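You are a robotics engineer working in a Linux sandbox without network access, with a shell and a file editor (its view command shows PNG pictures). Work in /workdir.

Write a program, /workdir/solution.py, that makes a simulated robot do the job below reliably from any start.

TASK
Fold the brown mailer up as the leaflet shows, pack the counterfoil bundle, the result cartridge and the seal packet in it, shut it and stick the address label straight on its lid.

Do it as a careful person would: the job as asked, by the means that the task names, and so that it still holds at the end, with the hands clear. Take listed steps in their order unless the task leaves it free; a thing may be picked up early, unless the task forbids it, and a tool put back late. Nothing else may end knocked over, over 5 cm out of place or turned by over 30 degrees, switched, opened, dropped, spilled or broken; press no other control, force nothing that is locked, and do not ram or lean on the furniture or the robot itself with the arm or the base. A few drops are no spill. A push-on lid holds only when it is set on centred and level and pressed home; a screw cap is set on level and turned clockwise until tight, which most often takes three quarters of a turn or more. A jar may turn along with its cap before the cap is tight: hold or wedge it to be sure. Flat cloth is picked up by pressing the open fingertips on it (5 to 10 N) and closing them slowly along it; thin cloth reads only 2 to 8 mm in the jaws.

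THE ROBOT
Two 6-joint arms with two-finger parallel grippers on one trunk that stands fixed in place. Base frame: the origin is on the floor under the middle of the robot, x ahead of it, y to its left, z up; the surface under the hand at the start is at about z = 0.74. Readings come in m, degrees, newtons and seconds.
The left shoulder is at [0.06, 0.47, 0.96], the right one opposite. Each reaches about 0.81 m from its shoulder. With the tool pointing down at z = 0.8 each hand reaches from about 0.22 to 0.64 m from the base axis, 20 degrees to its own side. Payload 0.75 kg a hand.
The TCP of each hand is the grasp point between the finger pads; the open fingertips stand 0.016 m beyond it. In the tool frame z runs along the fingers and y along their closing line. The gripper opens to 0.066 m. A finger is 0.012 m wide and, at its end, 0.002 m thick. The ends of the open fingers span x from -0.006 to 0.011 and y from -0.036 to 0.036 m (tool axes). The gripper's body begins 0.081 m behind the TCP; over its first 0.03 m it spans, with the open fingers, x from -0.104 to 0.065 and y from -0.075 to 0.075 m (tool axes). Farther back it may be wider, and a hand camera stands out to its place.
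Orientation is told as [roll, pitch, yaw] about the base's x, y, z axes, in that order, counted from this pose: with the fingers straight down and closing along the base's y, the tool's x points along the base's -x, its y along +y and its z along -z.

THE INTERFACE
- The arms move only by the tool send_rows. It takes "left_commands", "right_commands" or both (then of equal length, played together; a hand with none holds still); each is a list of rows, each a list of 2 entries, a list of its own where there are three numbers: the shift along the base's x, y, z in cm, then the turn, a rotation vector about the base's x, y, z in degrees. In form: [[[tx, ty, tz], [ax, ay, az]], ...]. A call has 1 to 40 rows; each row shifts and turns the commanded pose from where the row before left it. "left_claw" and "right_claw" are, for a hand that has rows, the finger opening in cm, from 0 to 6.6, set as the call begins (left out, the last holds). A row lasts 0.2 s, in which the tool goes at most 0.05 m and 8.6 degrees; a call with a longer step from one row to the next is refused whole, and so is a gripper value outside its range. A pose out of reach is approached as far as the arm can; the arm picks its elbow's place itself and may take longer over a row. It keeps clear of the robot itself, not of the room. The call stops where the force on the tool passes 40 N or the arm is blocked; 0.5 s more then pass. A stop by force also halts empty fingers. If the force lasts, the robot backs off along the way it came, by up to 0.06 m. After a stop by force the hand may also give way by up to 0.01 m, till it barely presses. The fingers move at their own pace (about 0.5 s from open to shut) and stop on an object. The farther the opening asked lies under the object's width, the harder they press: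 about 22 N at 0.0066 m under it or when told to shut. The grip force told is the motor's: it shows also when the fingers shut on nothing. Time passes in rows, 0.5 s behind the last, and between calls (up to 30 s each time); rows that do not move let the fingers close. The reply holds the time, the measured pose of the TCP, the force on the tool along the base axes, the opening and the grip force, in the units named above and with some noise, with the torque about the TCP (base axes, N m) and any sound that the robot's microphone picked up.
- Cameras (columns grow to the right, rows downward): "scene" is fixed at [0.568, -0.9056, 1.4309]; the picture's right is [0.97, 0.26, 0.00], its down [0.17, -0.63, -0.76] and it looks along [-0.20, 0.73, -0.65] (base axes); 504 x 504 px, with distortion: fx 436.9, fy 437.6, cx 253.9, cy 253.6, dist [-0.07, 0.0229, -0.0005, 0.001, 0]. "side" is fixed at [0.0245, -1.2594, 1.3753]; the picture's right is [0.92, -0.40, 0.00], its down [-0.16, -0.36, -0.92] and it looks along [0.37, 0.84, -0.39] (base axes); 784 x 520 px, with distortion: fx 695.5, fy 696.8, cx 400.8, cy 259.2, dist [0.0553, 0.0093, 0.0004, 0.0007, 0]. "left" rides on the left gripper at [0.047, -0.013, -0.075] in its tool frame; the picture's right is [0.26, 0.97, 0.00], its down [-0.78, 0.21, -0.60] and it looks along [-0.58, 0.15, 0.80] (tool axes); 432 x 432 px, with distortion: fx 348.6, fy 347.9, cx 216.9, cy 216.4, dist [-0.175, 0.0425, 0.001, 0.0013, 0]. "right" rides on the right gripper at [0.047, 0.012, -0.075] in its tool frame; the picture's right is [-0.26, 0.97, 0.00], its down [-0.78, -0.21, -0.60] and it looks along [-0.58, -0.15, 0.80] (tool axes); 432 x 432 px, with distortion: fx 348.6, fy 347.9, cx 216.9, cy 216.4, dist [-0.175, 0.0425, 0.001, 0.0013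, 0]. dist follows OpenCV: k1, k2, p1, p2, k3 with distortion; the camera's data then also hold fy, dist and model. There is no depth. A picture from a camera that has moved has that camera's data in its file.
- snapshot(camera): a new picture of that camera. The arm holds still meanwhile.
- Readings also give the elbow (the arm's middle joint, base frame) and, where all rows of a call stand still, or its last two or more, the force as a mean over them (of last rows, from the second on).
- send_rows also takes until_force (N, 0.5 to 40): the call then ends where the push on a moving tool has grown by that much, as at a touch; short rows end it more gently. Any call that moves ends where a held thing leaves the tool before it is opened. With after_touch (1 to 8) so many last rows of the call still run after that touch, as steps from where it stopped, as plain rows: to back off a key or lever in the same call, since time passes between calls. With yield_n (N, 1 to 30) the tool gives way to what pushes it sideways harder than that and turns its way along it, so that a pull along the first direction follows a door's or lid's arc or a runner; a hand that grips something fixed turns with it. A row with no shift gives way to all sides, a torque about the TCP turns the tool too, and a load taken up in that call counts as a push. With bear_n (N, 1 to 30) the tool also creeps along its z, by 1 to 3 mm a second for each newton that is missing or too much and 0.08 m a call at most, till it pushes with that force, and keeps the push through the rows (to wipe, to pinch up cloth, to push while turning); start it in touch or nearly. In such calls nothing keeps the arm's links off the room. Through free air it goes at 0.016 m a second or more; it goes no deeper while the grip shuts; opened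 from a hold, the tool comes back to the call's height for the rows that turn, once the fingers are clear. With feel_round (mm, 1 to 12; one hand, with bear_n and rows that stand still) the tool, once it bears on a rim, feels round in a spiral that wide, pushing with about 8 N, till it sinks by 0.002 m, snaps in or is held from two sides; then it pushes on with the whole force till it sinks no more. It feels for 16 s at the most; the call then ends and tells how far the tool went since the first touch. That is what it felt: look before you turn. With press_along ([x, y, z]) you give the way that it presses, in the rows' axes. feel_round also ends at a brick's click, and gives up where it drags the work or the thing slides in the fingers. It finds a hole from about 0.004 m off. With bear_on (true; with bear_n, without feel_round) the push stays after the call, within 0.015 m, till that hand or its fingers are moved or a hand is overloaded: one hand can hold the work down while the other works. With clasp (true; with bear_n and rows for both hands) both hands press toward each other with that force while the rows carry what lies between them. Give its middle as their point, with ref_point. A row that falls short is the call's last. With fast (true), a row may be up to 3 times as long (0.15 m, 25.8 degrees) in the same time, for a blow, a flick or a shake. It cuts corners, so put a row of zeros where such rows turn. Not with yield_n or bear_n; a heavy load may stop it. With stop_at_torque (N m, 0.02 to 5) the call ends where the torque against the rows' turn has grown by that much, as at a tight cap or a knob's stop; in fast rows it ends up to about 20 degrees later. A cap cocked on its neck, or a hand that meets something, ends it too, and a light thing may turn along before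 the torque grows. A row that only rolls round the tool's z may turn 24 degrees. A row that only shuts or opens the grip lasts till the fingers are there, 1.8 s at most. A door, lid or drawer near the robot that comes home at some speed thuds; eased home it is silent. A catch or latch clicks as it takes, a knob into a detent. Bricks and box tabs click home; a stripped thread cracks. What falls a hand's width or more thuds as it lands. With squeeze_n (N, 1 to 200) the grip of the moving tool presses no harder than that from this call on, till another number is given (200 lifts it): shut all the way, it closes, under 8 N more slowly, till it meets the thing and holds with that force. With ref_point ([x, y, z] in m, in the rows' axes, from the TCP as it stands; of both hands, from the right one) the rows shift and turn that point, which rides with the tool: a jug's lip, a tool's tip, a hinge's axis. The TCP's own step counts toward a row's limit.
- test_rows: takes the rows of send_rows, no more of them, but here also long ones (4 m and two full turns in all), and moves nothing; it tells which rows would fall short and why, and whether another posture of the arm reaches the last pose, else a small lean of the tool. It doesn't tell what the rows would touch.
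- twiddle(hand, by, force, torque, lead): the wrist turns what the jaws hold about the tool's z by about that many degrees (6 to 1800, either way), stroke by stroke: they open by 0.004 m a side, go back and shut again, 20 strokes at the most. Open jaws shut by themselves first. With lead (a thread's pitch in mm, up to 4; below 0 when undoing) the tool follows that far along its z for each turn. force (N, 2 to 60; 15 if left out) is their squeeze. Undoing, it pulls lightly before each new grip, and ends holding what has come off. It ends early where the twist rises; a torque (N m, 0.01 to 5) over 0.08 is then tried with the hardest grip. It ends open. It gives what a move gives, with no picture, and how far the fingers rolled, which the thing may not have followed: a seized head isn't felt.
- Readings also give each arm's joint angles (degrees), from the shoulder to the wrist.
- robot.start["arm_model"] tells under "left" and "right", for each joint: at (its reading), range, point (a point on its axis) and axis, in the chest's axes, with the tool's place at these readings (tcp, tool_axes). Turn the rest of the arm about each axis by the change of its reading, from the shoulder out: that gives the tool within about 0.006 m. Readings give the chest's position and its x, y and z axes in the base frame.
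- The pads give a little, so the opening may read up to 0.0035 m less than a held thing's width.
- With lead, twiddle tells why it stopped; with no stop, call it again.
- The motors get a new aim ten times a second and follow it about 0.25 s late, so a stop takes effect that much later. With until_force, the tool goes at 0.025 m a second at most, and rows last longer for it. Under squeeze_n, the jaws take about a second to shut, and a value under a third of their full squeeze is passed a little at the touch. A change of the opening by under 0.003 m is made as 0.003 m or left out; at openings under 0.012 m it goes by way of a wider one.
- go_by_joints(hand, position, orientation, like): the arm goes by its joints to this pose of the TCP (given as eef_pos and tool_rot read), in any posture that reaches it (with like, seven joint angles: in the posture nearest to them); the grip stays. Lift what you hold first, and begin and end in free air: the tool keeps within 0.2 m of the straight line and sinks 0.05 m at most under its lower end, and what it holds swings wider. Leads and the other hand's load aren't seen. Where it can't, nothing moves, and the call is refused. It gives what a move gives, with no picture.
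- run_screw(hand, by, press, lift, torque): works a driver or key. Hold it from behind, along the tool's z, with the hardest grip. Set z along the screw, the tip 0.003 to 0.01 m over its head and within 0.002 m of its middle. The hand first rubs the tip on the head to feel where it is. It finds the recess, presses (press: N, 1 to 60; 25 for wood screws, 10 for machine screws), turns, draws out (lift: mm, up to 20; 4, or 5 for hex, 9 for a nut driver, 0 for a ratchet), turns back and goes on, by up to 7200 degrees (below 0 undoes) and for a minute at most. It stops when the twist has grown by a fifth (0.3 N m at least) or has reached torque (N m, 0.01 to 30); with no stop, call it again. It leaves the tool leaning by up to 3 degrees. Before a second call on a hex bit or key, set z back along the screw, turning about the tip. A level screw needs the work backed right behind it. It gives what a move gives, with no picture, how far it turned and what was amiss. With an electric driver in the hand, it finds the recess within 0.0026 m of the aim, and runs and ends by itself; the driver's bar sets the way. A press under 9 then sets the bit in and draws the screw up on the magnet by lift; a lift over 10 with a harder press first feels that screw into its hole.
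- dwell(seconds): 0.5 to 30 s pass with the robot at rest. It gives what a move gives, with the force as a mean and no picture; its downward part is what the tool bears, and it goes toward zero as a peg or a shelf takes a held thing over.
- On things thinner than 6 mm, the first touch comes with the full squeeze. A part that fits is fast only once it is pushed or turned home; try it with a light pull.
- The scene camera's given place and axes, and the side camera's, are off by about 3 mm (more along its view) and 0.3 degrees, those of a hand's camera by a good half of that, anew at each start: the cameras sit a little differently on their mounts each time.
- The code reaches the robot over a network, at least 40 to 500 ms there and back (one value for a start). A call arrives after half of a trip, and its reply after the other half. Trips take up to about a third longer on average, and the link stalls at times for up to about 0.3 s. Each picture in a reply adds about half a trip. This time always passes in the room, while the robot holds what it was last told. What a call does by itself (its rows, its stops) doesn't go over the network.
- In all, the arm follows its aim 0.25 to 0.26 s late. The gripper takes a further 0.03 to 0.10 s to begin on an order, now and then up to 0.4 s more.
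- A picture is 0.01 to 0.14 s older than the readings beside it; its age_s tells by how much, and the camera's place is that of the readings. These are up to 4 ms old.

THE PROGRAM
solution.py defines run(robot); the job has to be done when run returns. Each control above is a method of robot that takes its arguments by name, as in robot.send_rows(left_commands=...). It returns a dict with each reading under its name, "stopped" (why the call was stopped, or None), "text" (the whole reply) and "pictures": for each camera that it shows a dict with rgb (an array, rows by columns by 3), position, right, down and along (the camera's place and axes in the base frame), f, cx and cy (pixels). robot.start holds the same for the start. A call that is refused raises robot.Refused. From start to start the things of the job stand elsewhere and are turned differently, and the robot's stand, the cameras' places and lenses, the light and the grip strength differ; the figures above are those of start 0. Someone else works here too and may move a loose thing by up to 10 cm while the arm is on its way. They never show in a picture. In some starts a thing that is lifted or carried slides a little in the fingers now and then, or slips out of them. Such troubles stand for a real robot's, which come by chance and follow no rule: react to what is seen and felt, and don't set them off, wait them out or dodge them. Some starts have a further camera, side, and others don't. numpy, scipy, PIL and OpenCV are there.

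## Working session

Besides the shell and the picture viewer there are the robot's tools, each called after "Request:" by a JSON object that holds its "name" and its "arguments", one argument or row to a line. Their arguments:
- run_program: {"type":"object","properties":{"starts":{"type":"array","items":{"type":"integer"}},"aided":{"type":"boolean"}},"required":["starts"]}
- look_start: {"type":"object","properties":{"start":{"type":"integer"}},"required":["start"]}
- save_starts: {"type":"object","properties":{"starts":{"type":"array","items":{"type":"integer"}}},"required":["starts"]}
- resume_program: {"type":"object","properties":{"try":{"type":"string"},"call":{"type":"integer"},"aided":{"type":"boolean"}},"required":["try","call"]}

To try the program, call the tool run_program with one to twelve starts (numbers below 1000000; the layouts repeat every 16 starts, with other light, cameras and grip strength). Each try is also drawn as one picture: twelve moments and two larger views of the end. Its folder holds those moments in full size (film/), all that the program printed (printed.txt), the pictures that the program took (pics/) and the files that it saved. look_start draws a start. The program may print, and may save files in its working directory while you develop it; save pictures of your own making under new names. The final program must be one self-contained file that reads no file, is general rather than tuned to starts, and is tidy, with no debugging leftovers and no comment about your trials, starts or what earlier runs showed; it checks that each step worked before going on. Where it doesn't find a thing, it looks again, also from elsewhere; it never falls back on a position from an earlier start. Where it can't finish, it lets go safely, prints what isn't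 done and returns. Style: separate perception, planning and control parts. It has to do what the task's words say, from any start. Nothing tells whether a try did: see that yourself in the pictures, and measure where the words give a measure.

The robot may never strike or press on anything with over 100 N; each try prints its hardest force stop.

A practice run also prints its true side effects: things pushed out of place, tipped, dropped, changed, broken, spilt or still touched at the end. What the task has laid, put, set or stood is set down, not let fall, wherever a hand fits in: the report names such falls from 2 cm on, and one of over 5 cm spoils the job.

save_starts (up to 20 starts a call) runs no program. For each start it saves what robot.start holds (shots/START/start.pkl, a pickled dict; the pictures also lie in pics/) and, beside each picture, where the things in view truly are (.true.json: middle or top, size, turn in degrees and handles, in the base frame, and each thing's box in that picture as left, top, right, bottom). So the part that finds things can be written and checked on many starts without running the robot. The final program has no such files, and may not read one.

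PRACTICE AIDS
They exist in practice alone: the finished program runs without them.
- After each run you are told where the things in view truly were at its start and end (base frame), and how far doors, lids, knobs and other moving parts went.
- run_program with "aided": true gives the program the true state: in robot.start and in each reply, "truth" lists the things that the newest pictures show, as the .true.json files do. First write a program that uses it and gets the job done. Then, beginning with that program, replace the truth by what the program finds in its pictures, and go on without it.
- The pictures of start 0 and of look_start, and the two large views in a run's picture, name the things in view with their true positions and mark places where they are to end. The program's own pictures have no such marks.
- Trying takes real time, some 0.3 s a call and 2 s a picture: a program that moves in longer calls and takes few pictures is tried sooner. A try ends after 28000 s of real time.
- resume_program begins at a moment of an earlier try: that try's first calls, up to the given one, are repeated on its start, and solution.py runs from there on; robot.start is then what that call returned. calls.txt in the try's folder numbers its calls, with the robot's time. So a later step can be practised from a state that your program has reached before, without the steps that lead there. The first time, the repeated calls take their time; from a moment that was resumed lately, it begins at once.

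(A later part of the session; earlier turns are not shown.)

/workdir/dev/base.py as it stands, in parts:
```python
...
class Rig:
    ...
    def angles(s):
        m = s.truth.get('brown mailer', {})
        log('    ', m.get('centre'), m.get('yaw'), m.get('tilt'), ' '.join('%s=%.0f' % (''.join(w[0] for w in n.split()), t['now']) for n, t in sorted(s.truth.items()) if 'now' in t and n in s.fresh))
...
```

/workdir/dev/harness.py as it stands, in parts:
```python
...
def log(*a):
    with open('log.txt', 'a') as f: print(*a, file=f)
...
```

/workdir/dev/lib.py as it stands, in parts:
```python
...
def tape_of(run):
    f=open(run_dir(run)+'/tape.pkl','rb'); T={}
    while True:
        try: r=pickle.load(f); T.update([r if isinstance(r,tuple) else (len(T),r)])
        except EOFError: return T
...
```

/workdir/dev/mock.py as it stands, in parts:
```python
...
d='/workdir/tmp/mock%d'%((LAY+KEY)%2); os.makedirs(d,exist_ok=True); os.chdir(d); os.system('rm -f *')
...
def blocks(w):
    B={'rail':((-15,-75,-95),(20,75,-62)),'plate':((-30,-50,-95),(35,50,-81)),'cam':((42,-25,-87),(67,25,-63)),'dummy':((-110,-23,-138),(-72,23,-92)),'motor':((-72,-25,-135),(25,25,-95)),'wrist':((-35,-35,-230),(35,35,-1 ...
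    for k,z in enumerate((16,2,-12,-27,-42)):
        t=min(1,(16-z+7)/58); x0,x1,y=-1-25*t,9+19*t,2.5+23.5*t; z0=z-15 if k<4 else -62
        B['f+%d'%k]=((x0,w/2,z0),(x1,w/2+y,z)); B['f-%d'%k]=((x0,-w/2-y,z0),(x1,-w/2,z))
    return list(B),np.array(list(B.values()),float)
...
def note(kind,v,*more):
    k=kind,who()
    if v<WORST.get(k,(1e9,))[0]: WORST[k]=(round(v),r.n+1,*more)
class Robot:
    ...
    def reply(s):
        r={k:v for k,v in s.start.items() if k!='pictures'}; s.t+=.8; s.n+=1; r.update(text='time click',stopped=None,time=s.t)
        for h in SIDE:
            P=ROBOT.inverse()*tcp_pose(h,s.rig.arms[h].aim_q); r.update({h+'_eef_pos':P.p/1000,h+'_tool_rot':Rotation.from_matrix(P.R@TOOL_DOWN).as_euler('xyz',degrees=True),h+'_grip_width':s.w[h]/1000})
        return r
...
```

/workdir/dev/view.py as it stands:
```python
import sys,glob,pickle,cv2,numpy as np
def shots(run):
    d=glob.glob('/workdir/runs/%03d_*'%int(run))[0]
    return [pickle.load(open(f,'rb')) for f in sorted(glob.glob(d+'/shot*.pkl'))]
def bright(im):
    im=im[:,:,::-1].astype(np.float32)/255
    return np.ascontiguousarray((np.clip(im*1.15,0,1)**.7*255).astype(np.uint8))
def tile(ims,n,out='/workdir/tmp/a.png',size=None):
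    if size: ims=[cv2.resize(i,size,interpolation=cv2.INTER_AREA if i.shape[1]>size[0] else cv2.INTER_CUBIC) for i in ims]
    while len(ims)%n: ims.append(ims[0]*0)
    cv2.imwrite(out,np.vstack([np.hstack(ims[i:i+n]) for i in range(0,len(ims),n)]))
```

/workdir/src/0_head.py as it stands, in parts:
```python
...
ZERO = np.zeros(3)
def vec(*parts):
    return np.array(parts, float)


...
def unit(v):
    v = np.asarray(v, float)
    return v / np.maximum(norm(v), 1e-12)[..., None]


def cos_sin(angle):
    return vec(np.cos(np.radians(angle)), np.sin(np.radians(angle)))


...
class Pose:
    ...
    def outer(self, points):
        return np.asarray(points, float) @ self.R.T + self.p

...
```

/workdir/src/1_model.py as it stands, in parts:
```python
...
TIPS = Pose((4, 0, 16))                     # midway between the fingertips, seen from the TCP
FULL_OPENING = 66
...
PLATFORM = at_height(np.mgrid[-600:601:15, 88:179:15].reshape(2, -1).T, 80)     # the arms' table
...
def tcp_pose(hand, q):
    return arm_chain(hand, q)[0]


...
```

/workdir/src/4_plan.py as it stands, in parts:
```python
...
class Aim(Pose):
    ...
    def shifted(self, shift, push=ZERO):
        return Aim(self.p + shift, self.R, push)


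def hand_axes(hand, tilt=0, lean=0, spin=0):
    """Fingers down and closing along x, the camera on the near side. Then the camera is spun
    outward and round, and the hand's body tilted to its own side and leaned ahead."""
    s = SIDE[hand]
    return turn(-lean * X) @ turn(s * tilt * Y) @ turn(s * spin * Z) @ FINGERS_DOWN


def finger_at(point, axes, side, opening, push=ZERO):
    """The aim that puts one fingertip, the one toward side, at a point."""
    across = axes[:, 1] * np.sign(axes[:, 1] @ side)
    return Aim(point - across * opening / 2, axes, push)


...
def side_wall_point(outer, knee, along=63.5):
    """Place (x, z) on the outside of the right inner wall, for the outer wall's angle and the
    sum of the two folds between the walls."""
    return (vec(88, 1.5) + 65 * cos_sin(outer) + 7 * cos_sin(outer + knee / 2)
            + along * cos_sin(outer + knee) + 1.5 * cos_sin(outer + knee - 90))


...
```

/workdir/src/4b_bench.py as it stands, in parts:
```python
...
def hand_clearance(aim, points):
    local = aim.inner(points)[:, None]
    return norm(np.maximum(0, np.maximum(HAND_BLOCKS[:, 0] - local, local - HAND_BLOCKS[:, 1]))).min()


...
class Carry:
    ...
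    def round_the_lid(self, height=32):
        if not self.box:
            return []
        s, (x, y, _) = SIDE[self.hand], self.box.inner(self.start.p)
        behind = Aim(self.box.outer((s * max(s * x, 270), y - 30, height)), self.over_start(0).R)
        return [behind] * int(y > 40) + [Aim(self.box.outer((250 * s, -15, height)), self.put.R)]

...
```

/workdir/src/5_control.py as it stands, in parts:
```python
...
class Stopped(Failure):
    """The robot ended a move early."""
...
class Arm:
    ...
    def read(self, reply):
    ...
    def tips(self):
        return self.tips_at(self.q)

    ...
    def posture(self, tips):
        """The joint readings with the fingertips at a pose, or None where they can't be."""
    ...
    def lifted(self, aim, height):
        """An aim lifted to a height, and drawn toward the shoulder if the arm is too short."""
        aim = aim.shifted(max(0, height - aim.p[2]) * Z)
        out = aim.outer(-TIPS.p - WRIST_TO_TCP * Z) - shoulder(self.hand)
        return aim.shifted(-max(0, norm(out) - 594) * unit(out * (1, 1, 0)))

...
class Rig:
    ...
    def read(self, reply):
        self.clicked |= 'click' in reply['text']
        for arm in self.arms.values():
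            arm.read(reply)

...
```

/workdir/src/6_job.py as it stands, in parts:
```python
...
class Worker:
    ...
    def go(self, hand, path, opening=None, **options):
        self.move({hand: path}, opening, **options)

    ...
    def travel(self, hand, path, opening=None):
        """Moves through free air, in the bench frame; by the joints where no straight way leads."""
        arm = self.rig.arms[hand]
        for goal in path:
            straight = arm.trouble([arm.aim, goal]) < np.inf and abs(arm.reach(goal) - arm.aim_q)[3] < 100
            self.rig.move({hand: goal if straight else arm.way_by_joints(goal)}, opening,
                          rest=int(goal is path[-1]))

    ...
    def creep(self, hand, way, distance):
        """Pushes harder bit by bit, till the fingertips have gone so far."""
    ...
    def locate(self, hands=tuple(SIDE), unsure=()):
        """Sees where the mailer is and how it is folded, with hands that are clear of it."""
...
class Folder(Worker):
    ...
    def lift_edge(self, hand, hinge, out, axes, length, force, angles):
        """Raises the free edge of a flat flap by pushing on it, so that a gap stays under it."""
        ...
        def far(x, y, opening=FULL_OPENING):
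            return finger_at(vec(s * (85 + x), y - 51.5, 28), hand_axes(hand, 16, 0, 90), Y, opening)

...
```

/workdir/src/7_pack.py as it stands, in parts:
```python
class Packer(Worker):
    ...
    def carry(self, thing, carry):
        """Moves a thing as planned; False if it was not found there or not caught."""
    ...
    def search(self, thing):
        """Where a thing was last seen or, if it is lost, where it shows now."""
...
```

View /workdir/tmp/a.png

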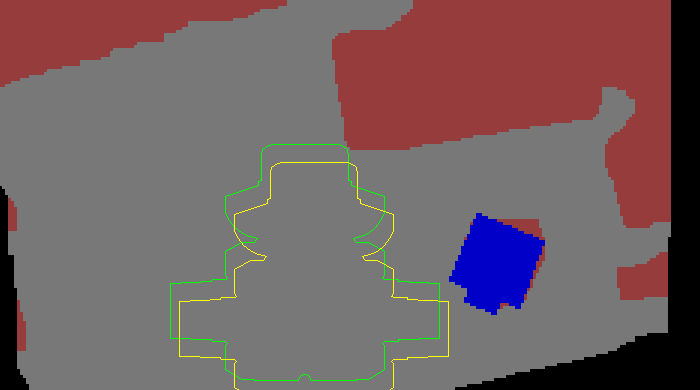

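```bash
cd /workdir
./ed 5 <<'E'
        stop = reply['stopped'] or 'out of reach' in reply['text'] and 'a move fell short'
        row = re.search(r'row (\d+)', stop or '')
=====
        stop = reply['stopped']
        if not stop and max(map(float, re.findall(r'short by ([\d.]+) m', reply['text'])), default=0) > .008:
            raise Stopped('a move fell short')
        row = re.search(r'row (\d+)', stop or '')
#####
                q, gap = arm.posture(aim), hand_clearance(aim, obstacles)
                if q is None or q[4] < 9 or gap < 3:
                    return np.inf
=====
                q = arm.posture(aim)
                if q is None or q[4] < 9:
                    return np.inf
                gap = min(hand_clearance(aim, obstacles), hand_clearance(tcp_pose(self.hand, q) * TIPS, PLATFORM))
                if gap < 3:
                    return np.inf
E
./ed 4b <<'E'
vec(0, 402, 0), 85, 374,
=====
vec(0, 402, 0), 105, 386,
E
./ed 7 <<'E'
            self.travel(hand, [arm.lifted(aim, 95) for aim in (arm.aim, *carry.round_the_lid()[::-1])])
=====
            way = [arm.lifted(aim, 95) for aim in (arm.aim, *carry.round_the_lid()[::-1])]
            self.travel(hand, [aim for aim in way if arm.posture(aim) is not None])
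E
./ed 6 <<'E'
        """Pushes harder bit by bit, till the fingertips have gone so far."""
.....
    def look_round(self, looks):
=====
        """Pushes harder bit by bit, till the fingertips have gone so far; then eases a little."""
        def push(force):
            aim = self.aim(hand)
            self.go(hand, aim.shifted(ZERO, aim.push + force * way))

        way, start = np.sign(distance) * unit(way), self.tips(hand)
        for _ in range(16):
            missing = abs(distance) - (self.tips(hand) - start) @ way
            if missing < .8:
                break
            push(np.clip(missing / 4, .7, 1.8))
        push(-1)

    def look_round(self, looks):
#####
        for angle in angles:
=====
        lift = np.interp(force, (12, 23), (1.5, 8))
        for angle in angles:
#####
min(a / 10, 1.5) * (c * Z - n * out)
=====
min(a / 15, 1) * lift * (c * Z - n * out)
#####
        def at(x, z, push=ZERO, part=0):
.....
        def wall():
=====
        def at(x, z, push=ZERO, part=0, opening=FULL_OPENING):
            axes = hand_axes(hand, 12 * part, -17 - 20 * part, 90)
            return finger_at(hinge - x * Y + z * Z, axes, -Y, opening, push)

        def under(a, force, opening=36):
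            c, n = cos_sin(a)
            x, z = 65 * cos_sin(a) + 1.5 * cos_sin(a - 90) - 8 * cos_sin(max(a, 65))
            return at(x, max(0, z + 1.5), 3 * (c * Y - n * Z) + force * (c * Z + n * Y),
                      np.interp(a, (40, 130), (0, 1)), opening)

        def wall():
#####
        for lifts in ((28, 34, 34), (34, 34), (34, 34)):
            if self.angles['front wall'] < 8:
                self.lift_edge(hand, hinge, -Y, hand_axes(hand, 0, -16, 90), 65, 23, lifts)
=====
        for _ in range(4):
            if self.angles['front wall'] < 8:
                self.lift_edge(hand, hinge, -Y, hand_axes(hand, 0, -16, 90), 65, 23, (30, 34))
#####
at(76, 20), at(74, 1)], 36)
        self.go(hand, [under(a, a / 11) for a in (7, 14, 21, 28, *range(35, 136, 10))], step=6)
=====
at(76, 20), at(74, 1)], FULL_OPENING)
        self.go(hand, [under(a, a / 11, FULL_OPENING) for a in (7, 14, 21, 28, *range(35, 86, 10))], step=6)
        self.go(hand, under(85, 8), 36, step=8)
        self.go(hand, [under(a, a / 11) for a in range(95, 136, 10)], step=6)
#####
hand_axes(hand, 16), 85, 12, [38])
=====
hand_axes(hand, 16), 85, 12, [29])
#####
        self.locate(['right'], ['back wall'])
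.....
    def turned_to_reach(self, hand, aim_for):
=====
        for unsure in (['back wall'], (), (), ()):
            self.locate(['right'], unsure)
            if abs(87 - self.angles['back wall']) < 1.7:
                return True
            self.creep('left', vec(0, -.35, -1), .8 * (87 - self.angles['back wall']))
            self.angles['back wall'] = 87
        return False

    def turned_to_reach(self, hand, aim_for):
#####
side_wall_point(89, 34, 34) + (2.5, 0), 30, 16), step=8)
        for knee, along, tilt, slack in ((55, 38, 30, 4), (70, 41, 30, 3), (90, 44, 30, 2), (105, 46, 26, 1),
=====
side_wall_point(89, 34, 24) + (2.5, 0), 30, 16), step=8)
        for knee, along, tilt, slack in ((55, 28, 30, 4), (70, 33, 30, 3), (90, 40, 30, 2), (105, 45, 26, 1),
E
./ed dev/mock.py <<'E'
                B=blocks(s.w[h])[1]; Q=tcp_pose(h,q+DQ[h]).outer(B[:,:1]+U*(B[:,1:]-B[:,:1])); c=np.hypot(np.maximum(Q[...,1]-172,0),np.maximum(Q[...,2]-85,0)).min()
                if c<8: note('platform',c,h)
=====
                B=blocks(s.w[h])[1]; Q=tcp_pose(h,q).outer(B[:,:1]+U*(B[:,1:]-B[:,:1])); c=np.hypot(np.maximum(Q[...,1]-172,0),np.maximum(Q[...,2]-75,0)).min()
                if c<14: note('platform',c,h)
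#####
def near(s): s.agreement=1; return s
=====
def near(s):
    s.agreement=1
    if 'front wall' in s.names: s.angles['front wall']=max(10,s.angles['front wall'])
    return s
E
./build x4; ./mockall 14
```

```text
-- 0   fast joint send<peel_label -30 460 right [ 26. -27. 158. -76.  15.  -4.] [  27.  -21.  161. -104.   15.   25.]
-- 1   platform send<lay_label 13 472 right
-- 2   platform send<lay_label 12 481 right
-- 3   platform send<lay_label 9 459 right
-- 4   platform send<lay_label 13 446 right
-- 5   platform send<lay_label 13 449 right
-- 7   platform send<peel_label 7 465 right
  platform send<lay_label 13 477 right
-- 8   platform send<lay_label 13 484 right
-- 9   platform send<lay_label 13 470 right
-- 11   platform send<lay_label 12 456 right
-- 12   platform send<lay_label 13 449 right
-- 13   platform send<lay_label 13 495 right
-- 15   platform send<lay_label 13 441 right
```

Request:
{"name": "run_program", "arguments": {
  "starts": [8,7,14,4],
  "aided": true
}}

```text
start 8: the program ran to its end; ended at 632 s after 309 calls; force stops 0; side effects: returns box left back ear is still touched; picture: runs/069_start8/film.png
truly, at the start (base frame, m): brown mailer middle [0.336, -0.104, 0.741], turned -92.0 degrees; counterfoil bundle middle [0.583, 0.135, 0.748], turned 47.0 degrees; brown mailer inside top [0.34, -0.104, 0.743], turned -92.0 degrees; result cartridge middle [0.342, 0.187, 0.748], turned -136.0 degrees; seal packet middle [0.476, 0.134, 0.748], turned 42.0 degrees; address label middle [0.341, -0.48, 0.815], turned -67.0 degrees; brown mailer right back ear middle [0.414, -0.215, 0.741], turned to 0.0 degrees (shut 90.0, open 0.0); brown mailer right outer wall middle [0.331, -0.225, 0.741], turned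 to -0.0 degrees (shut 90.0, open 0.0); brown mailer back wall middle [0.42, -0.107, 0.741], turned to -0.0 degrees (shut 90.0, open 0.0); brown mailer right wall top middle [0.329, -0.261, 0.741], turned to -0.0 degrees (shut 90.0, open 0.0); brown mailer right inner wall middle [0.328, -0.296, 0.741], turned to -0.0 degrees (shut 90.0, open 0.0); brown mailer right front ear middle [0.249, -0.208, 0.741], turned to -0.0 degrees (shut 90.0, open 0.0); brown mailer right lid wing middle [0.498, -0.212, 0.741], turned to 0.0 degrees (shut 90.0, open 0.0); brown mailer front wall middle [0.252, -0.1, 0.741], turned to 0.0 degrees (shut 90.0, open 0.0); brown mailer lid middle [0.502, -0.111, 0.741], turned to -0.0 degrees (shut 90.0, open 0.0); brown mailer left back ear middle [0.423, 0.0, 0.741], turned to 0.0 degrees (shut 90.0, open 0.0)
truly, at the end (base frame, m): brown mailer middle [0.381, 0.002, 0.741], turned -89.0 degrees; counterfoil bundle middle [0.619, 0.178, 0.748], turned -14.0 degrees; brown mailer inside top [0.385, 0.002, 0.743], turned -89.0 degrees; result cartridge middle [0.269, 0.227, 0.748], turned -105.0 degrees; seal packet middle [0.518, 0.217, 0.748], turned 165.0 degrees; address label middle [0.341, -0.48, 0.815], turned -67.0 degrees; brown mailer left back ear middle [0.407, 0.088, 0.772], turned to 88.6 degrees (shut 90.0, open 0.0); brown mailer left front ear middle [0.351, 0.086, 0.772], turned to 91.0 degrees (shut 90.0, open 0.0); brown mailer left outer wall middle [0.378, 0.12, 0.756], turned to 26.8 degrees (shut 90.0, open 0.0); brown mailer right wall top middle [0.383, -0.083, 0.808], turned to 70.0 degrees (shut 90.0, open 0.0); brown mailer left wall top middle [0.378, 0.152, 0.773], turned to 5.8 degrees (shut 90.0, open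 0.0); brown mailer left lid wing middle [0.429, 0.104, 0.856], turned to 0.1 degrees (shut 90.0, open 0.0); brown mailer right lid wing middle [0.434, -0.097, 0.856], turned to -1.4 degrees (shut 90.0, open 0.0); brown mailer left inner wall middle [0.377, 0.18, 0.794], turned to 4.5 degrees (shut 90.0, open 0.0); brown mailer right front ear middle [0.355, -0.083, 0.772], turned to 89.5 degrees (shut 90.0, open 0.0); brown mailer right inner wall middle [0.383, -0.078, 0.777], turned to 106.8 degrees (shut 90.0, open 0.0)
truly, parts that move: brown mailer right back ear turns from 90 (shut) to 0 (open) degrees: 0 at the start, 0 to 172 on the way, 89.5 at the end; brown mailer right outer wall turns from 90 (shut) to 0 (open) degrees: -0 at the start, -0 to 90.4 on the way, 89.7 at the end; brown mailer back wall turns from 90 (shut) to 0 (open) degrees: -0 at the start, -0 to 88.9 on the way, 88.9 at the end; brown mailer right wall top turns from 90 (shut) to 0 (open) degrees: -0 at the start, -0.2 to 97.8 on the way, 70 at the end; brown mailer right inner wall turns from 90 (shut) to 0 (open) degrees: -0 at the start, -0 to 111.5 on the way, 106.8 at the end; brown mailer right front ear turns from 90 (shut) to 0 (open) degrees: -0 at the start, -55.3 to 172 on the way, 89.5 at the end; brown mailer right lid wing turns from 90 (shut) to 0 (open) degrees: 0 at the start, -1.4 to 0.1 on the way, -1.4 at the end; brown mailer front wall turns from 90 (shut) to 0 (open) degrees: 0 at the start, 0 to 154 on the way, 92.5 at the end

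start 7: the program ran to its end; ended at 1119 s after 519 calls; force stops 0; side effects: none; picture: runs/069_start7/film.png
truly, at the start (base frame, m): brown mailer middle [0.285, -0.081, 0.741], turned -120.0 degrees; counterfoil bundle middle [0.581, 0.312, 0.748], turned -168.0 degrees; brown mailer inside top [0.289, -0.083, 0.743], turned -120.0 degrees; result cartridge middle [0.469, 0.177, 0.748], turned -51.0 degrees; seal packet middle [0.589, 0.18, 0.748], turned 136.0 degrees; address label middle [0.233, -0.364, 0.815], turned -125.0 degrees; mailer leaflet middle [0.649, -0.404, 0.873], turned -101.0 degrees; brown mailer left inner wall middle [0.382, 0.085, 0.741], turned to -0.0 degrees (shut 90.0, open 0.0); brown mailer left wall top middle [0.364, 0.055, 0.741], turned to -0.0 degrees (shut 90.0, open 0.0); printed panel middle [0.399, -0.7, 0.803], turned -98.0 degrees; brown mailer left outer wall middle [0.346, 0.024, 0.741], turned to -0.0 degrees (shut 90.0, open 0.0); label feeder middle [0.271, -0.39, 0.777], turned -125.0 degrees; printed panel middle [0.363, -0.695, 0.803], turned -98.0 degrees; brown mailer left front ear middle [0.268, 0.054, 0.741], turned to -0.0 degrees (shut 90.0, open 0.0); window panel middle [0.328, -0.69, 0.803], turned -98.0 degrees; brown mailer left back ear middle [0.411, -0.03, 0.741], turned to 0.0 degrees (shut 90.0, open 0.0)
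truly, at the end (base frame, m): brown mailer middle [0.371, 0.008, 0.742], turned -91.0 degrees; counterfoil bundle middle [0.375, 0.007, 0.768], turned 180.0 degrees; brown mailer inside top [0.375, 0.008, 0.743], turned -91.0 degrees; result cartridge middle [0.373, 0.034, 0.751], turned -2.0 degrees; seal packet middle [0.372, -0.02, 0.751], turned 179.0 degrees; address label middle [0.233, -0.364, 0.815], turned -125.0 degrees; label feeder middle [0.271, -0.39, 0.777], turned -125.0 degrees; brown mailer right wall top middle [0.369, -0.077, 0.806], turned to 94.8 degrees (shut 90.0, open 0.0); brown mailer right lid wing middle [0.367, -0.063, 0.82], turned to 103.2 degrees (shut 90.0, open 0.0); brown mailer right outer wall middle [0.369, -0.08, 0.774], turned to 89.6 degrees (shut 90.0, open 0.0); brown mailer right front ear middle [0.341, -0.077, 0.772], turned to 89.5 degrees (shut 90.0, open 0.0); brown mailer right inner wall middle [0.369, -0.073, 0.774], turned to 84.5 degrees (shut 90.0, open 0.0); brown mailer left wall top middle [0.372, 0.093, 0.806], turned to 94.6 degrees (shut 90.0, open 0.0); brown mailer left lid wing middle [0.369, 0.081, 0.82], turned to 100.5 degrees (shut 90.0, open 0.0); brown mailer left outer wall middle [0.372, 0.097, 0.774], turned to 89.6 degrees (shut 90.0, open 0.0); brown mailer left front ear middle [0.344, 0.094, 0.772], turned to 89.5 degrees (shut 90.0, open 0.0)
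truly, parts that move: brown mailer left inner wall turns from 90 (shut) to 0 (open) degrees: -0 at the start, -0 to 111.2 on the way, 84.8 at the end; brown mailer left wall top turns from 90 (shut) to 0 (open) degrees: -0 at the start, -0.1 to 99.5 on the way, 94.6 at the end; brown mailer left outer wall turns from 90 (shut) to 0 (open) degrees: -0 at the start, -0.1 to 90.4 on the way, 89.6 at the end; brown mailer left front ear turns from 90 (shut) to 0 (open) degrees: -0 at the start, -37.9 to 172 on the way, 89.5 at the end; brown mailer left back ear turns from 90 (shut) to 0 (open) degrees: 0 at the start, 0 to 172 on the way, 89.5 at the end; brown mailer right back ear turns from 90 (shut) to 0 (open) degrees: 0 at the start, -0.1 to 172 on the way, 89.5 at the end; brown mailer right lid wing turns from 90 (shut) to 0 (open) degrees: 0 at the start, 0 to 172 on the way, 103.2 at the end; brown mailer right inner wall turns from 90 (shut) to 0 (open) degrees: -0 at the start, -0 to 111 on the way, 84.5 at the end

start 14: the program ran to its end; ended at 507 s after 226 calls; force stops 0; side effects: none; picture: runs/069_start14/film.png
truly, at the start (base frame, m): brown mailer middle [0.337, 0.061, 0.741], turned -39.0 degrees; counterfoil bundle middle [0.278, 0.395, 0.748], turned -95.0 degrees; brown mailer inside top [0.34, 0.064, 0.743], turned -39.0 degrees; result cartridge middle [0.574, 0.463, 0.748], turned -122.0 degrees; seal packet middle [0.475, 0.476, 0.748], turned -88.0 degrees; address label middle [0.422, -0.224, 0.815], turned -111.0 degrees; brown mailer front wall middle [0.284, -0.003, 0.741], turned to 0.0 degrees (shut 90.0, open 0.0); brown mailer left front ear middle [0.202, 0.066, 0.741], turned to -0.0 degrees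 (shut 90.0, open 0.0); brown mailer right front ear middle [0.368, -0.071, 0.741], turned to -0.0 degrees (shut 90.0, open 0.0); brown mailer left outer wall middle [0.244, 0.138, 0.741], turned to -0.0 degrees (shut 90.0, open 0.0); brown mailer right outer wall middle [0.43, -0.016, 0.741], turned to -0.0 degrees (shut 90.0, open 0.0); brown mailer back wall middle [0.391, 0.126, 0.741], turned to -0.0 degrees (shut 90.0, open 0.0); brown mailer left wall top middle [0.216, 0.161, 0.741], turned to -0.0 degrees (shut 90.0, open 0.0); brown mailer right wall top middle [0.458, -0.039, 0.741], turned to -0.0 degrees (shut 90.0, open 0.0); brown mailer left back ear middle [0.307, 0.193, 0.741], turned to 0.0 degrees (shut 90.0, open 0.0); brown mailer right back ear middle [0.473, 0.056, 0.741], turned to 0.0 degrees (shut 90.0, open 0.0)
truly, at the end (base frame, m): brown mailer middle [0.368, 0.065, 0.742], turned -88.0 degrees; counterfoil bundle middle [0.278, 0.395, 0.748], turned -95.0 degrees; brown mailer inside top [0.372, 0.065, 0.743], turned -88.0 degrees; result cartridge middle [0.574, 0.463, 0.748], turned -122.0 degrees; seal packet middle [0.475, 0.476, 0.748], turned -88.0 degrees; address label middle [0.422, -0.224, 0.815], turned -111.0 degrees; brown mailer left inner wall middle [0.362, 0.241, 0.795], turned to 3.3 degrees (shut 90.0, open 0.0); brown mailer right inner wall middle [0.373, -0.112, 0.794], turned to 6.6 degrees (shut 90.0, open 0.0); brown mailer left wall top middle [0.363, 0.214, 0.774], turned to 6.5 degrees (shut 90.0, open 0.0); brown mailer right wall top middle [0.372, -0.084, 0.773], turned to 2.7 degrees (shut 90.0, open 0.0); brown mailer left outer wall middle [0.364, 0.182, 0.757], turned to 28.0 degrees (shut 90.0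, open 0.0); brown mailer right outer wall middle [0.371, -0.052, 0.757], turned to 27.5 degrees (shut 90.0, open 0.0); brown mailer left front ear middle [0.337, 0.149, 0.772], turned to 91.4 degrees (shut 90.0, open 0.0); brown mailer right front ear middle [0.342, -0.02, 0.772], turned to 92.0 degrees (shut 90.0, open 0.0); brown mailer left back ear middle [0.448, 0.152, 0.764], turned to 89.4 degrees (shut 90.0, open 0.0); brown mailer right back ear middle [0.452, -0.018, 0.764], turned to 89.1 degrees (shut 90.0, open 0.0)
truly, parts that move: brown mailer front wall turns from 90 (shut) to 0 (open) degrees: 0 at the start, 0 to 153.2 on the way, 92.2 at the end; brown mailer left front ear turns from 90 (shut) to 0 (open) degrees: -0 at the start, -52.7 to 172 on the way, 91.4 at the end; brown mailer right front ear turns from 90 (shut) to 0 (open) degrees: -0 at the start, -52.7 to 172 on the way, 92 at the end; brown mailer left outer wall turns from 90 (shut) to 0 (open) degrees: -0 at the start, -0 to 64.2 on the way, 28 at the end; brown mailer right outer wall turns from 90 (shut) to 0 (open) degrees: -0 at the start, -0 to 63.7 on the way, 27.5 at the end; brown mailer back wall turns from 90 (shut) to 0 (open) degrees: -0 at the start, -0 to 0.4 on the way, -0 at the end; brown mailer left wall top turns from 90 (shut) to 0 (open) degrees: -0 at the start, -0.2 to 20.5 on the way, 6.5 at the end; brown mailer right wall top turns from 90 (shut) to 0 (open) degrees: -0 at the start, -0.1 to 15.5 on the way, 2.7 at the end

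start 4: the program ran to its end; ended at 624 s after 303 calls; force stops 2, the hardest at 40 N; side effects: returns box left back ear is still touched; returns box right side is still touched; returns box right inner is still touched; picture: runs/069_start4/film.png
truly, at the start (base frame, m): brown mailer middle [0.381, 0.169, 0.741], turned -94.0 degrees; counterfoil bundle middle [0.297, 0.482, 0.748], turned -121.0 degrees; brown mailer inside top [0.385, 0.169, 0.743], turned -94.0 degrees; result cartridge middle [0.515, 0.362, 0.748], turned -143.0 degrees; seal packet middle [0.553, 0.476, 0.748], turned -101.0 degrees; address label middle [0.508, -0.284, 0.815], turned -94.0 degrees; brown mailer right front ear middle [0.292, 0.067, 0.741], turned to -0.0 degrees (shut 90.0, open 0.0); brown mailer right wall top middle [0.37, 0.012, 0.741], turned to -0.0 degrees (shut 90.0, open 0.0); brown mailer right outer wall middle [0.373, 0.048, 0.741], turned to -0.0 degrees (shut 90.0, open 0.0); brown mailer right inner wall middle [0.368, -0.022, 0.741], turned to -0.0 degrees (shut 90.0, open 0.0); brown mailer front wall middle [0.298, 0.175, 0.741], turned to 0.0 degrees (shut 90.0, open 0.0); brown mailer right back ear middle [0.456, 0.056, 0.741], turned to 0.0 degrees (shut 90.0, open 0.0); brown mailer left inner wall middle [0.395, 0.36, 0.741], turned to -0.0 degrees (shut 90.0, open 0.0); brown mailer back wall middle [0.465, 0.163, 0.741], turned to -0.0 degrees (shut 90.0, open 0.0); brown mailer left wall top middle [0.393, 0.325, 0.741], turned to -0.0 degrees (shut 90.0, open 0.0); brown mailer left outer wall middle [0.39, 0.29, 0.741], turned to -0.0 degrees (shut 90.0, open 0.0)
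truly, at the end (base frame, m): brown mailer middle [0.38, 0.007, 0.742], turned -89.0 degrees; counterfoil bundle middle [0.297, 0.482, 0.748], turned -121.0 degrees; brown mailer inside top [0.384, 0.007, 0.743], turned -89.0 degrees; result cartridge middle [0.515, 0.362, 0.748], turned -143.0 degrees; seal packet middle [0.553, 0.476, 0.748], turned -101.0 degrees; address label middle [0.508, -0.284, 0.815], turned -94.0 degrees; brown mailer right wall top middle [0.381, -0.082, 0.808], turned to 74.3 degrees (shut 90.0, open 0.0); brown mailer right inner wall middle [0.38, -0.049, 0.8], turned to 35.8 degrees (shut 90.0, open 0.0); brown mailer left back ear middle [0.409, 0.092, 0.773], turned to 90.6 degrees (shut 90.0, open 0.0); brown mailer right outer wall middle [0.381, -0.083, 0.774], turned to 86.4 degrees (shut 90.0, open 0.0); brown mailer right front ear middle [0.353, -0.078, 0.772], turned to 90.4 degrees (shut 90.0, open 0.0); brown mailer left front ear middle [0.351, 0.091, 0.772], turned to 90.2 degrees (shut 90.0, open 0.0); brown mailer right back ear middle [0.41, -0.078, 0.773], turned to 89.1 degrees (shut 90.0, open 0.0); brown mailer left outer wall middle [0.379, 0.124, 0.757], turned to 27.6 degrees (shut 90.0, open 0.0); brown mailer left wall top middle [0.379, 0.156, 0.773], turned to 3.4 degrees (shut 90.0, open 0.0); brown mailer left lid wing middle [0.434, 0.108, 0.856], turned to 0.1 degrees (shut 90.0, open 0.0)
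truly, parts that move: brown mailer right front ear turns from 90 (shut) to 0 (open) degrees: -0 at the start, -64.6 to 172 on the way, 90.4 at the end; brown mailer right wall top turns from 90 (shut) to 0 (open) degrees: -0 at the start, -0.2 to 75.1 on the way, 74.3 at the end; brown mailer right outer wall turns from 90 (shut) to 0 (open) degrees: -0 at the start, -0 to 90.4 on the way, 86.4 at the end; brown mailer right inner wall turns from 90 (shut) to 0 (open) degrees: -0 at the start, -0 to 35.8 on the way, 35.8 at the end; brown mailer front wall turns from 90 (shut) to 0 (open) degrees: 0 at the start, 0 to 156.9 on the way, 92.7 at the end; brown mailer right back ear turns from 90 (shut) to 0 (open) degrees: 0 at the start, 0 to 172 on the way, 89.1 at the end; brown mailer left inner wall turns from 90 (shut) to 0 (open) degrees: -0 at the start, -0 to 19.4 on the way, 5.8 at the end; brown mailer back wall turns from 90 (shut) to 0 (open) degrees: -0 at the start, -0 to 86.6 on the way, 86.6 at the end
```

```bash
cd /workdir; cat > st <<'E'
#!/bin/bash
# st RUN from-stage [to-stage] : changed lines of these stages
awk "/== $2/,/== ${3:-zzz}/" /workdir/runs/$1*/log.txt | grep -v -e '| $' -e ' rise ' -e ' locate ' | sed -E 's/ top=([0-9.]+) d=([0-9.]+) w=.*/ t\1 d\2/; s/ LID=[0-9]+//' | cut -c1-${W:-140}
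E
chmod +x st; ./st 069_start8 fold_right; ./st 069_start4 fold_back | tail -16;  grep -B3 -m1 'passed its' runs/069_start4/log.txt | cut -c1-140; tail -1 runs/069_start14/log.txt | cut -c1-200; W=220 ./st 069_start7 shut
```

```text
== fold_right at call 280
282 roll_side |R 81,-10,115 e2,1,-1 F5,-5,0 w16 | riw=12 row=88 rwt=10
283 roll_side |R 87,-11,90 e3,1,0 F0,1,4 w16 | row=90
284 roll_side |R 82,-9,81 e4,1,0 F7,-4,3 w36 | riw=18 rwt=30
285 roll_side |R 78,-8,74 e4,2,0 F6,-3,4 w44 | rbe=90 rwt=44
286 roll_side |R 72,-8,59 e4,3,0 F5,-3,4 w55 | rwt=66
287 roll_side |R 67,-3,55 e2,5,7 F10,-6,12 w58 | riw=23 rwt=69
288 roll_side |R 65,-3,58 e-3,7,20 F14,-10,23 w52 | lbe=89 bw=91 box=-7,381,1
289 roll_side |R 71,-8,34 e-1,2,3 F4,-3,3 w44 | riw=34 row=88 rwt=98 fw=91
290 roll_side |R 75,-9,30 e-1,2,3 F3,-2,3 w34 | rfe=90 riw=49
291 roll_side |R 79,-10,27 e-1,1,2 F3,-2,3 w27 | riw=61
292 seat_tab |R 77,-12,23 e-2,-1,1 F4,-3,2 w27 | t97.7 d29.8
293 seat_tab |R 77,-12,11 e0,0,1 F4,-2,3 w35 | t97.7 d29.4
294 seat_tab |R 85,-12,11 e0,2,1 F-9,6,-4 w8 | riw=112 row=90 rwt=68 box=-8,383,2 t68.5 d6.5
295 seat_tab |R 84,-14,15 e0,0,0 F-9,5,-4 w14 | riw=107 rwt=70 t69.6 d10.0
296 seat_tab |R 84,-14,9 e1,-3,-4 F-3,1,4 w11 | riw=109 box=-6,381,1 t69.5 d8.5
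297 seat_tab |R 84,-14,9 e1,-3,-4 F-3,1,12 w8 | riw=111 t69.5 d6.4
298 seat_tab |R 84,-14,9 e1,-3,-4 F-3,1,14 w8 | t69.5 d6.4
299 seat_tab |R 84,-14,9 e1,-3,-4 F-3,1,13 w8 | t69.5 d6.4
300 seat_tab |R 84,-14,9 e1,-3,-4 F-1,0,12 w8 | t69.5 d6.6
301 seat_tab |R 84,-14,9 e1,-3,-4 F-1,0,15 w8 | t69.6 d6.6
302 seat_tab |R 84,-14,9 e1,-3,-4 F2,-2,17 w8 | t69.7 d6.5
303 seat_tab |R 84,-14,9 e1,-3,-4 F2,-2,11 w8 | t69.8 d6.5
304 seat_tab |R 85,-13,4 e1,-3,-3 F-1,0,1 w16 | riw=108 t69.4 d9.4
305 seat_tab |R 84,-21,81 e0,-2,-3 F-6,4,-2 w20 | t69.6 d9.9
306 seat_tab |R 84,-20,80 e1,-2,-4 F5,-4,0 w0 | t69.6 d10.0
307 seat_tab |R 83,-21,69 e0,-3,1 F2,-1,21 w0 | riw=106 t70.7 d10.1
308 seat_tab |R 85,-29,110 e1,-1,2 F-6,5,-2 w0 | t70.0 d10.3
EXC Failure('no click') [('f', 2112), ('fold_right', 1987)]
286 raise_back |L -85,42,54 e0,-2,1 F6,4,7 w2 |R 85,18,21 e1,-4,-5 F3,-5,12 w2 | bw=67
288 raise_back |R 85,19,23 e1,-2,-4 F2,-2,0 w16 | rbe=89
290 raise_back |L -86,23,46 e0,-4,0 F6,4,9 w2 | bw=86
292  SEE ag0.90 err -1.6,0.4,-0.3 bw~86
== fold_right at call 292
294 roll_side |R 81,-7,115 e3,1,-1 F5,-4,1 w16 | riw=7 row=90 rwt=11
295 roll_side |R 88,-6,90 e4,3,0 F2,0,3 w16 | riw=9 rwt=14
296 roll_side |R 83,-5,80 e4,2,-1 F6,-3,2 w35 | riw=13 rwt=35 box=-4,382,1
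297 roll_side |R 77,-3,73 e4,3,-1 F6,-4,3 w45 | rwt=52
298 roll_side |R 71,-3,61 e3,4,2 F4,-3,4 w56 | riw=16 rwt=68
299 roll_side |R 66,0,56 e1,6,8 F9,-6,11 w56 | riw=22
300 roll_side |R 65,0,59 e-3,8,20 F16,-11,25 w53 | bw=88 box=-7,383,0
301 roll_side |R 65,0,61 e-8,9,30 F18,-13,30 w51 | lbe=91 rbe=91 riw=26 rwt=66
302 roll_side |R 69,-1,52 e-9,7,25 F-3,2,-3 w50 | rbe=89 riw=36 row=86 rwt=75 fw=91 box=-9,384,0
   !! ['stopped in row 1 (right hand): the force on the tool passed its limit at 40 N (the readings are from after the']
EXC Stopped('stopped in row 1 (right hand): the force on the tool passed its limit at 40 N (the readings are from after the stop); the comma
106 lift_edge |L -22,55,4 e-4,0,-1 F-2,6,28 w60 |R 59,-47,14 e14,35,5 F3,-5,2 w66 | fw=46
107 lift_edge |R 57,-25,31 e15,14,-20 F-10,-1,-13 w66 | bw=4 fw=70 box=-77,404,2 tilt=4
108 lift_edge |L -24,53,5 e-4,0,0 F0,0,4 w59 |R 66,-48,13 e25,50,-46 F8,-5,2 w66 | bw=1 fw=44 tilt=1
   !! ['stopped in row 5 (right hand): the force on the tool passed its limit at 40 N (the readings are from after the']
EXC Failure('the right hand cannot reach [ 23. 432. 112.]') [('f', 2112), ('fold_back', 1982), ('raise_back', 1528), ('both', 1227), ('move', 1220), ('move', 1166), ('plan', 1137), ('<genexpr>', 1137)
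== shut at call 431
433 bear_on_wal |R 78,-1,71 e-3,-1,-1 F-1,0,10 w56 | riw=84 rwt=95
435  SEE ag0.79 err -0.4,2.6,-0.4 
437 tuck_in |L -4,42,158 e1,-2,3 F0,1,5 w52 | l=1 tf=106
438 tuck_in |L -4,31,153 e1,-3,1 F8,7,4 w36 | l=4 tf=111
439 tuck_in |L -5,8,143 e1,0,5 F7,6,4 w36 | l=18 bw=91
440 tuck_in |L -5,-10,123 e1,-3,4 F4,3,4 w36 | l=36 rlw=110 tf=114
441 tuck_in |L -4,-17,107 e2,-4,4 F3,1,4 w38 | l=47 rlw=121
442 tuck_in |L -3,-20,94 e2,-3,2 F-2,-2,11 w39 | l=58 rlw=142
443 tuck_in |L -3,-21,87 e2,2,7 F0,0,15 w47 | l=62 rlw=155 tf=110 bw=89
444 tuck_in |L -2,-20,88 e3,3,8 F1,1,2 w58 | l=57 rlw=134 tf=108
445 tuck_in |L -7,-49,138 e-1,-2,-2 F3,3,-4 w58 | l=33 rlw=107 tf=67
447  SEE ag0.82 err -1.7,2.2,-0.3 l~33 tf~66
448 press_lid |R 161,0,111 e2,0,-1 F-2,3,-4 w56 | rlw=104
450 press_lid |L -8,-12,72 e-6,8,4 F0,2,22 w49 | bw=91 fw=91 l=87 tf=40 LID=-2 box=-9,381,-2
451 press_lid |L -7,-10,139 e-1,-1,1 F0,0,-3 w50 | l=49 tf=53 box=-6,370,-1
454  SEE ag0.69 err -1.6,0.4,-0.4 fw~92 bw~92 l~44
== address at call 454
   .. fit_label [-0.1, -0.3, np.float64(-0.5)]
   !! ["right hand out of reach, approached as far as the arm can: row 2 (row 2: the arm would meet the robot's body; "]
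   .. fit_label [-0.2, 0.2, np.float64(0.6)]
   !! ["right hand out of reach, approached as far as the arm can: row 2 (row 2: the arm would meet the robot's body; "]
   .. fit_label [0.2, -0.1, np.float64(-0.0)]
   !! ["right hand out of reach, approached as far as the arm can: row 2 (row 2: the arm would meet the robot's body; "]
EXC Failure('"stick label" did not work in 3 tries') [('f', 2112), ('address', 2014), ('insist', 1244)]
```

```bash
cd /workdir && ./lg 069_start7 455 470 a | cut -c1-100;  python3 - <<'E'
exec(open('dev/lib.py').read())
T=tape_of('069_start7')
for n in range(455,475):
    if 'out of reach' in T[n].get('text',''): print(n,[l for l in T[n]['text'].split('\n') if 'reach' in l or 'right_eef' in l or 'right_tool' in l or 'right joint' in l])
print(T[0]['text'][-900:])
E
for s in 8 7 14 4; do ./st 069_start$s fold_front fold_ears | grep -e lift_edge -e raise_front | sed -E 's/\|.*\|//; s/ ([lr]fe|box|bw|tilt)=[-0-9,]+//g; s/(lift_edge|raise_front) +//' | tr '\n' ';'; echo; done
```

```text
455 travel |R 368,-198,189 e1,0,0 F-3,3,-1 w66 | 
457 travel |R 436,-153,189 e0,0,0 F-2,3,1 w66 | 
   .. fit_label [-0.1, -0.3, np.float64(-0.5)]
459 travel |R 342,-176,185 e0,-1,0 F3,1,0 w26 | 
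460 travel |R 343,-177,142 e1,-1,0 F-1,1,3 w26 | 
461 travel |R 345,-173,110 e0,-2,9 F0,-1,2 w26 | 
   !! ["right hand out of reach, approached as far as the arm can: row 2 (row 2: the arm would meet 
462 withdraw |L -268,-3,130 e-1,-1,0 F1,6,-1 w66 | 
463 withdraw |R 347,-172,110 e2,-2,9 F-1,0,1 w40 | 
464 withdraw |L -278,-4,147 e-2,-1,0 F1,-1,-4 w66 | 
465 withdraw |R 337,-183,127 e-1,-3,10 F0,1,-4 w40 | 
466 withdraw |L -278,-4,147 e-2,-1,0 F0,0,-5 w66 | 
468 travel |L -278,-4,147 e0,0,0 F0,4,0 w66 | 
469 travel |L -262,-22,129 e0,-1,-1 F0,1,3 w66 | 
470 withdraw |R 338,-184,135 e-1,-3,10 F0,1,-3 w40 | 
461 ['right_eef_pos: [0.1827, -0.3259, 0.859]', 'right_tool_rot: [-33.2, -1.2, 54.4]', "right hand out of reach, approached as far as the arm can: row 2 (row 2: the arm would meet the robot's body; short by 0.01 m and 0.0 degrees)", "right joints allow a turn about the tool's z of: [0.0, -220.0]"]
time: 0.0
left_eef_pos: [0.4078, 0.203, 0.9909]
left_tool_rot: [0.6, 0.9, -0.2]
left_contact_force: [-0.7, 0.7, -0.2]
left_torque: [-0.03, -0.03, 0.01]
left_grip_width: 0.066
left_grasp_force: 0.1
left_joint angles: [37.5, 17.0, 0.0, 80.4, 0.1, 83.6, 37.3]
left_elbow: [0.175, 0.382, 1.229]
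right_eef_pos: [0.4996, -0.4703, 0.9836]
right_tool_rot: [0.1, 0.9, -0.2]
right_contact_force: [0.1, 0.5, 0.0]
right_torque: [0.02, 0.02, 0.01]
right_grip_width: 0.066
right_grasp_force: 0.0
right_joint angles: [-0.1, 17.3, 0.0, 81.3, 0.1, 82.3, 0.1]
right_elbow: [0.2059, -0.4698, 1.2291]
chest position: [0.0001, 0.0002, 0.9602]
chest axes: [[1.0, 0.0, 0.0], [0.0, 1.0, 0.0], [0.0, 0.0, 1.0]]
122 fw=28;123 fw=8;127 fw=55;128 fw=24;132 fw=82;133 fw=90;134 fw=138;135 fw=144;136 fw=150;137 | fw=154;138 fw=92;
96 fw=4;100 ;101 fw=58;102 fw=27;106 fw=84;107 fw=90;108 fw=138;109 fw=143;110 fw=148;111 |;112 fw=89;
92 fw=2;97 fw=65;98 fw=31;102 fw=84;103 fw=91;104 fw=140;105 fw=148;106 | fw=153;107 fw=91;
76 ;94 fw=3;102 fw=64;103 fw=30;106 fw=46;107 fw=70;108 fw=44;134 fw=46;135 fw=71;136 fw=38;139 fw=45;140 fw=82;141 fw=41;145 fw=86;146 fw=93;147 fw=140;148 fw=146;149 fw=153;150 | fw=157;151 fw=93;
```

```bash
cd /workdir && for r in 067_start3 067_start13 068_start0 069_start7; do grep -e seat_tab -e click runs/$r/log.txt | awk '/click/{printf "CLICK "; next} {split($4,p,","); match($0,/top=[0-9.]+ d=[0-9.]+/); s=substr($0,RSTART,RLENGTH); gsub(/top=|d=/,"",s); sub(/ /,"/",s); if($3!=h){printf "\n%s ",$3; h=$3}; printf "z%s:%s ",p[3],s}'; done
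```

```text
|R z23:99.0/31.6 z11:98.7/33.2 z12:69.1/6.4 z15:69.3/8.6 z11:72.4/6.6 z11:73.1/6.5 z11:73.9/6.5 z11:74.6/6.5 z11:75.6/6.4 z10:76.9/6.6 z10:78.0/6.5 z10:78.8/6.5 z4:79.4/7.7 z84:79.4/7.7 z83:79.4/7.7 z67:94.8/7.7 CLICK z110:94.8/7.7 
|R z23:99.2/29.9 z11:98.8/32.2 z12:69.2/6.5 z16:69.5/8.2 z14:80.7/6.4 CLICK z5:82.1/7.2 z83:82.1/7.7 z83:82.1/7.7 z67:94.1/7.8 z108:94.4/7.8 
|L z23:99.2/32.6 z11:98.8/34.7 z12:68.6/10.1 z15:69.7/8.1 z13:80.4/6.6 CLICK z4:81.3/7.7 z84:81.5/7.7 z84:81.5/7.7 z68:94.3/7.7 z110:94.3/7.7 
|R z24:98.9/33.8 z11:98.6/32.9 z11:69.2/6.4 z16:70.4/12.0 z11:69.4/6.4 z7:69.5/6.4 z6:69.9/6.6 z6:70.3/6.5 z6:70.5/6.5 z6:71.9/6.4 z6:72.9/6.5 z3:76.5/6.6 z3:77.0/7.6 z84:77.1/7.7 z82:77.2/7.7 z68:89.0/7.7 CLICK z109:89.2/7.7 
|L z23:99.1/34.4 z11:98.8/33.6 z12:69.4/6.6 z15:69.4/8.2 z10:80.4/6.6 CLICK z5:80.4/7.8 z85:80.4/7.8 z84:80.4/7.8 z68:94.1/7.8 z107:94.1/7.8 
|R z23:98.5/32.7 z11:98.1/32.3 z10:69.0/6.5 z15:69.6/10.0 z10:69.7/9.2 z6:71.9/6.5 z6:75.0/6.5 z5:79.0/6.5 z5:79.9/6.5 z5:80.1/6.6 CLICK z3:80.1/7.8 z84:80.5/7.7 z83:80.5/7.7 z68:93.3/7.7 z109:93.9/7.7 
|L z22:99.1/33.9 z11:98.7/33.2 z10:68.9/6.4 z17:69.7/10.8 z10:69.7/10.1 z4:75.0/6.4 z4:75.3/6.5 z4:75.5/6.4 z4:75.9/6.6 z4:76.0/6.4 z4:76.0/6.4 z4:76.0/6.4 z3:77.7/7.6 z85:78.2/7.7 z83:78.4/7.8 z68:94.5/7.7 CLICK z108:94.7/7.8 
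```

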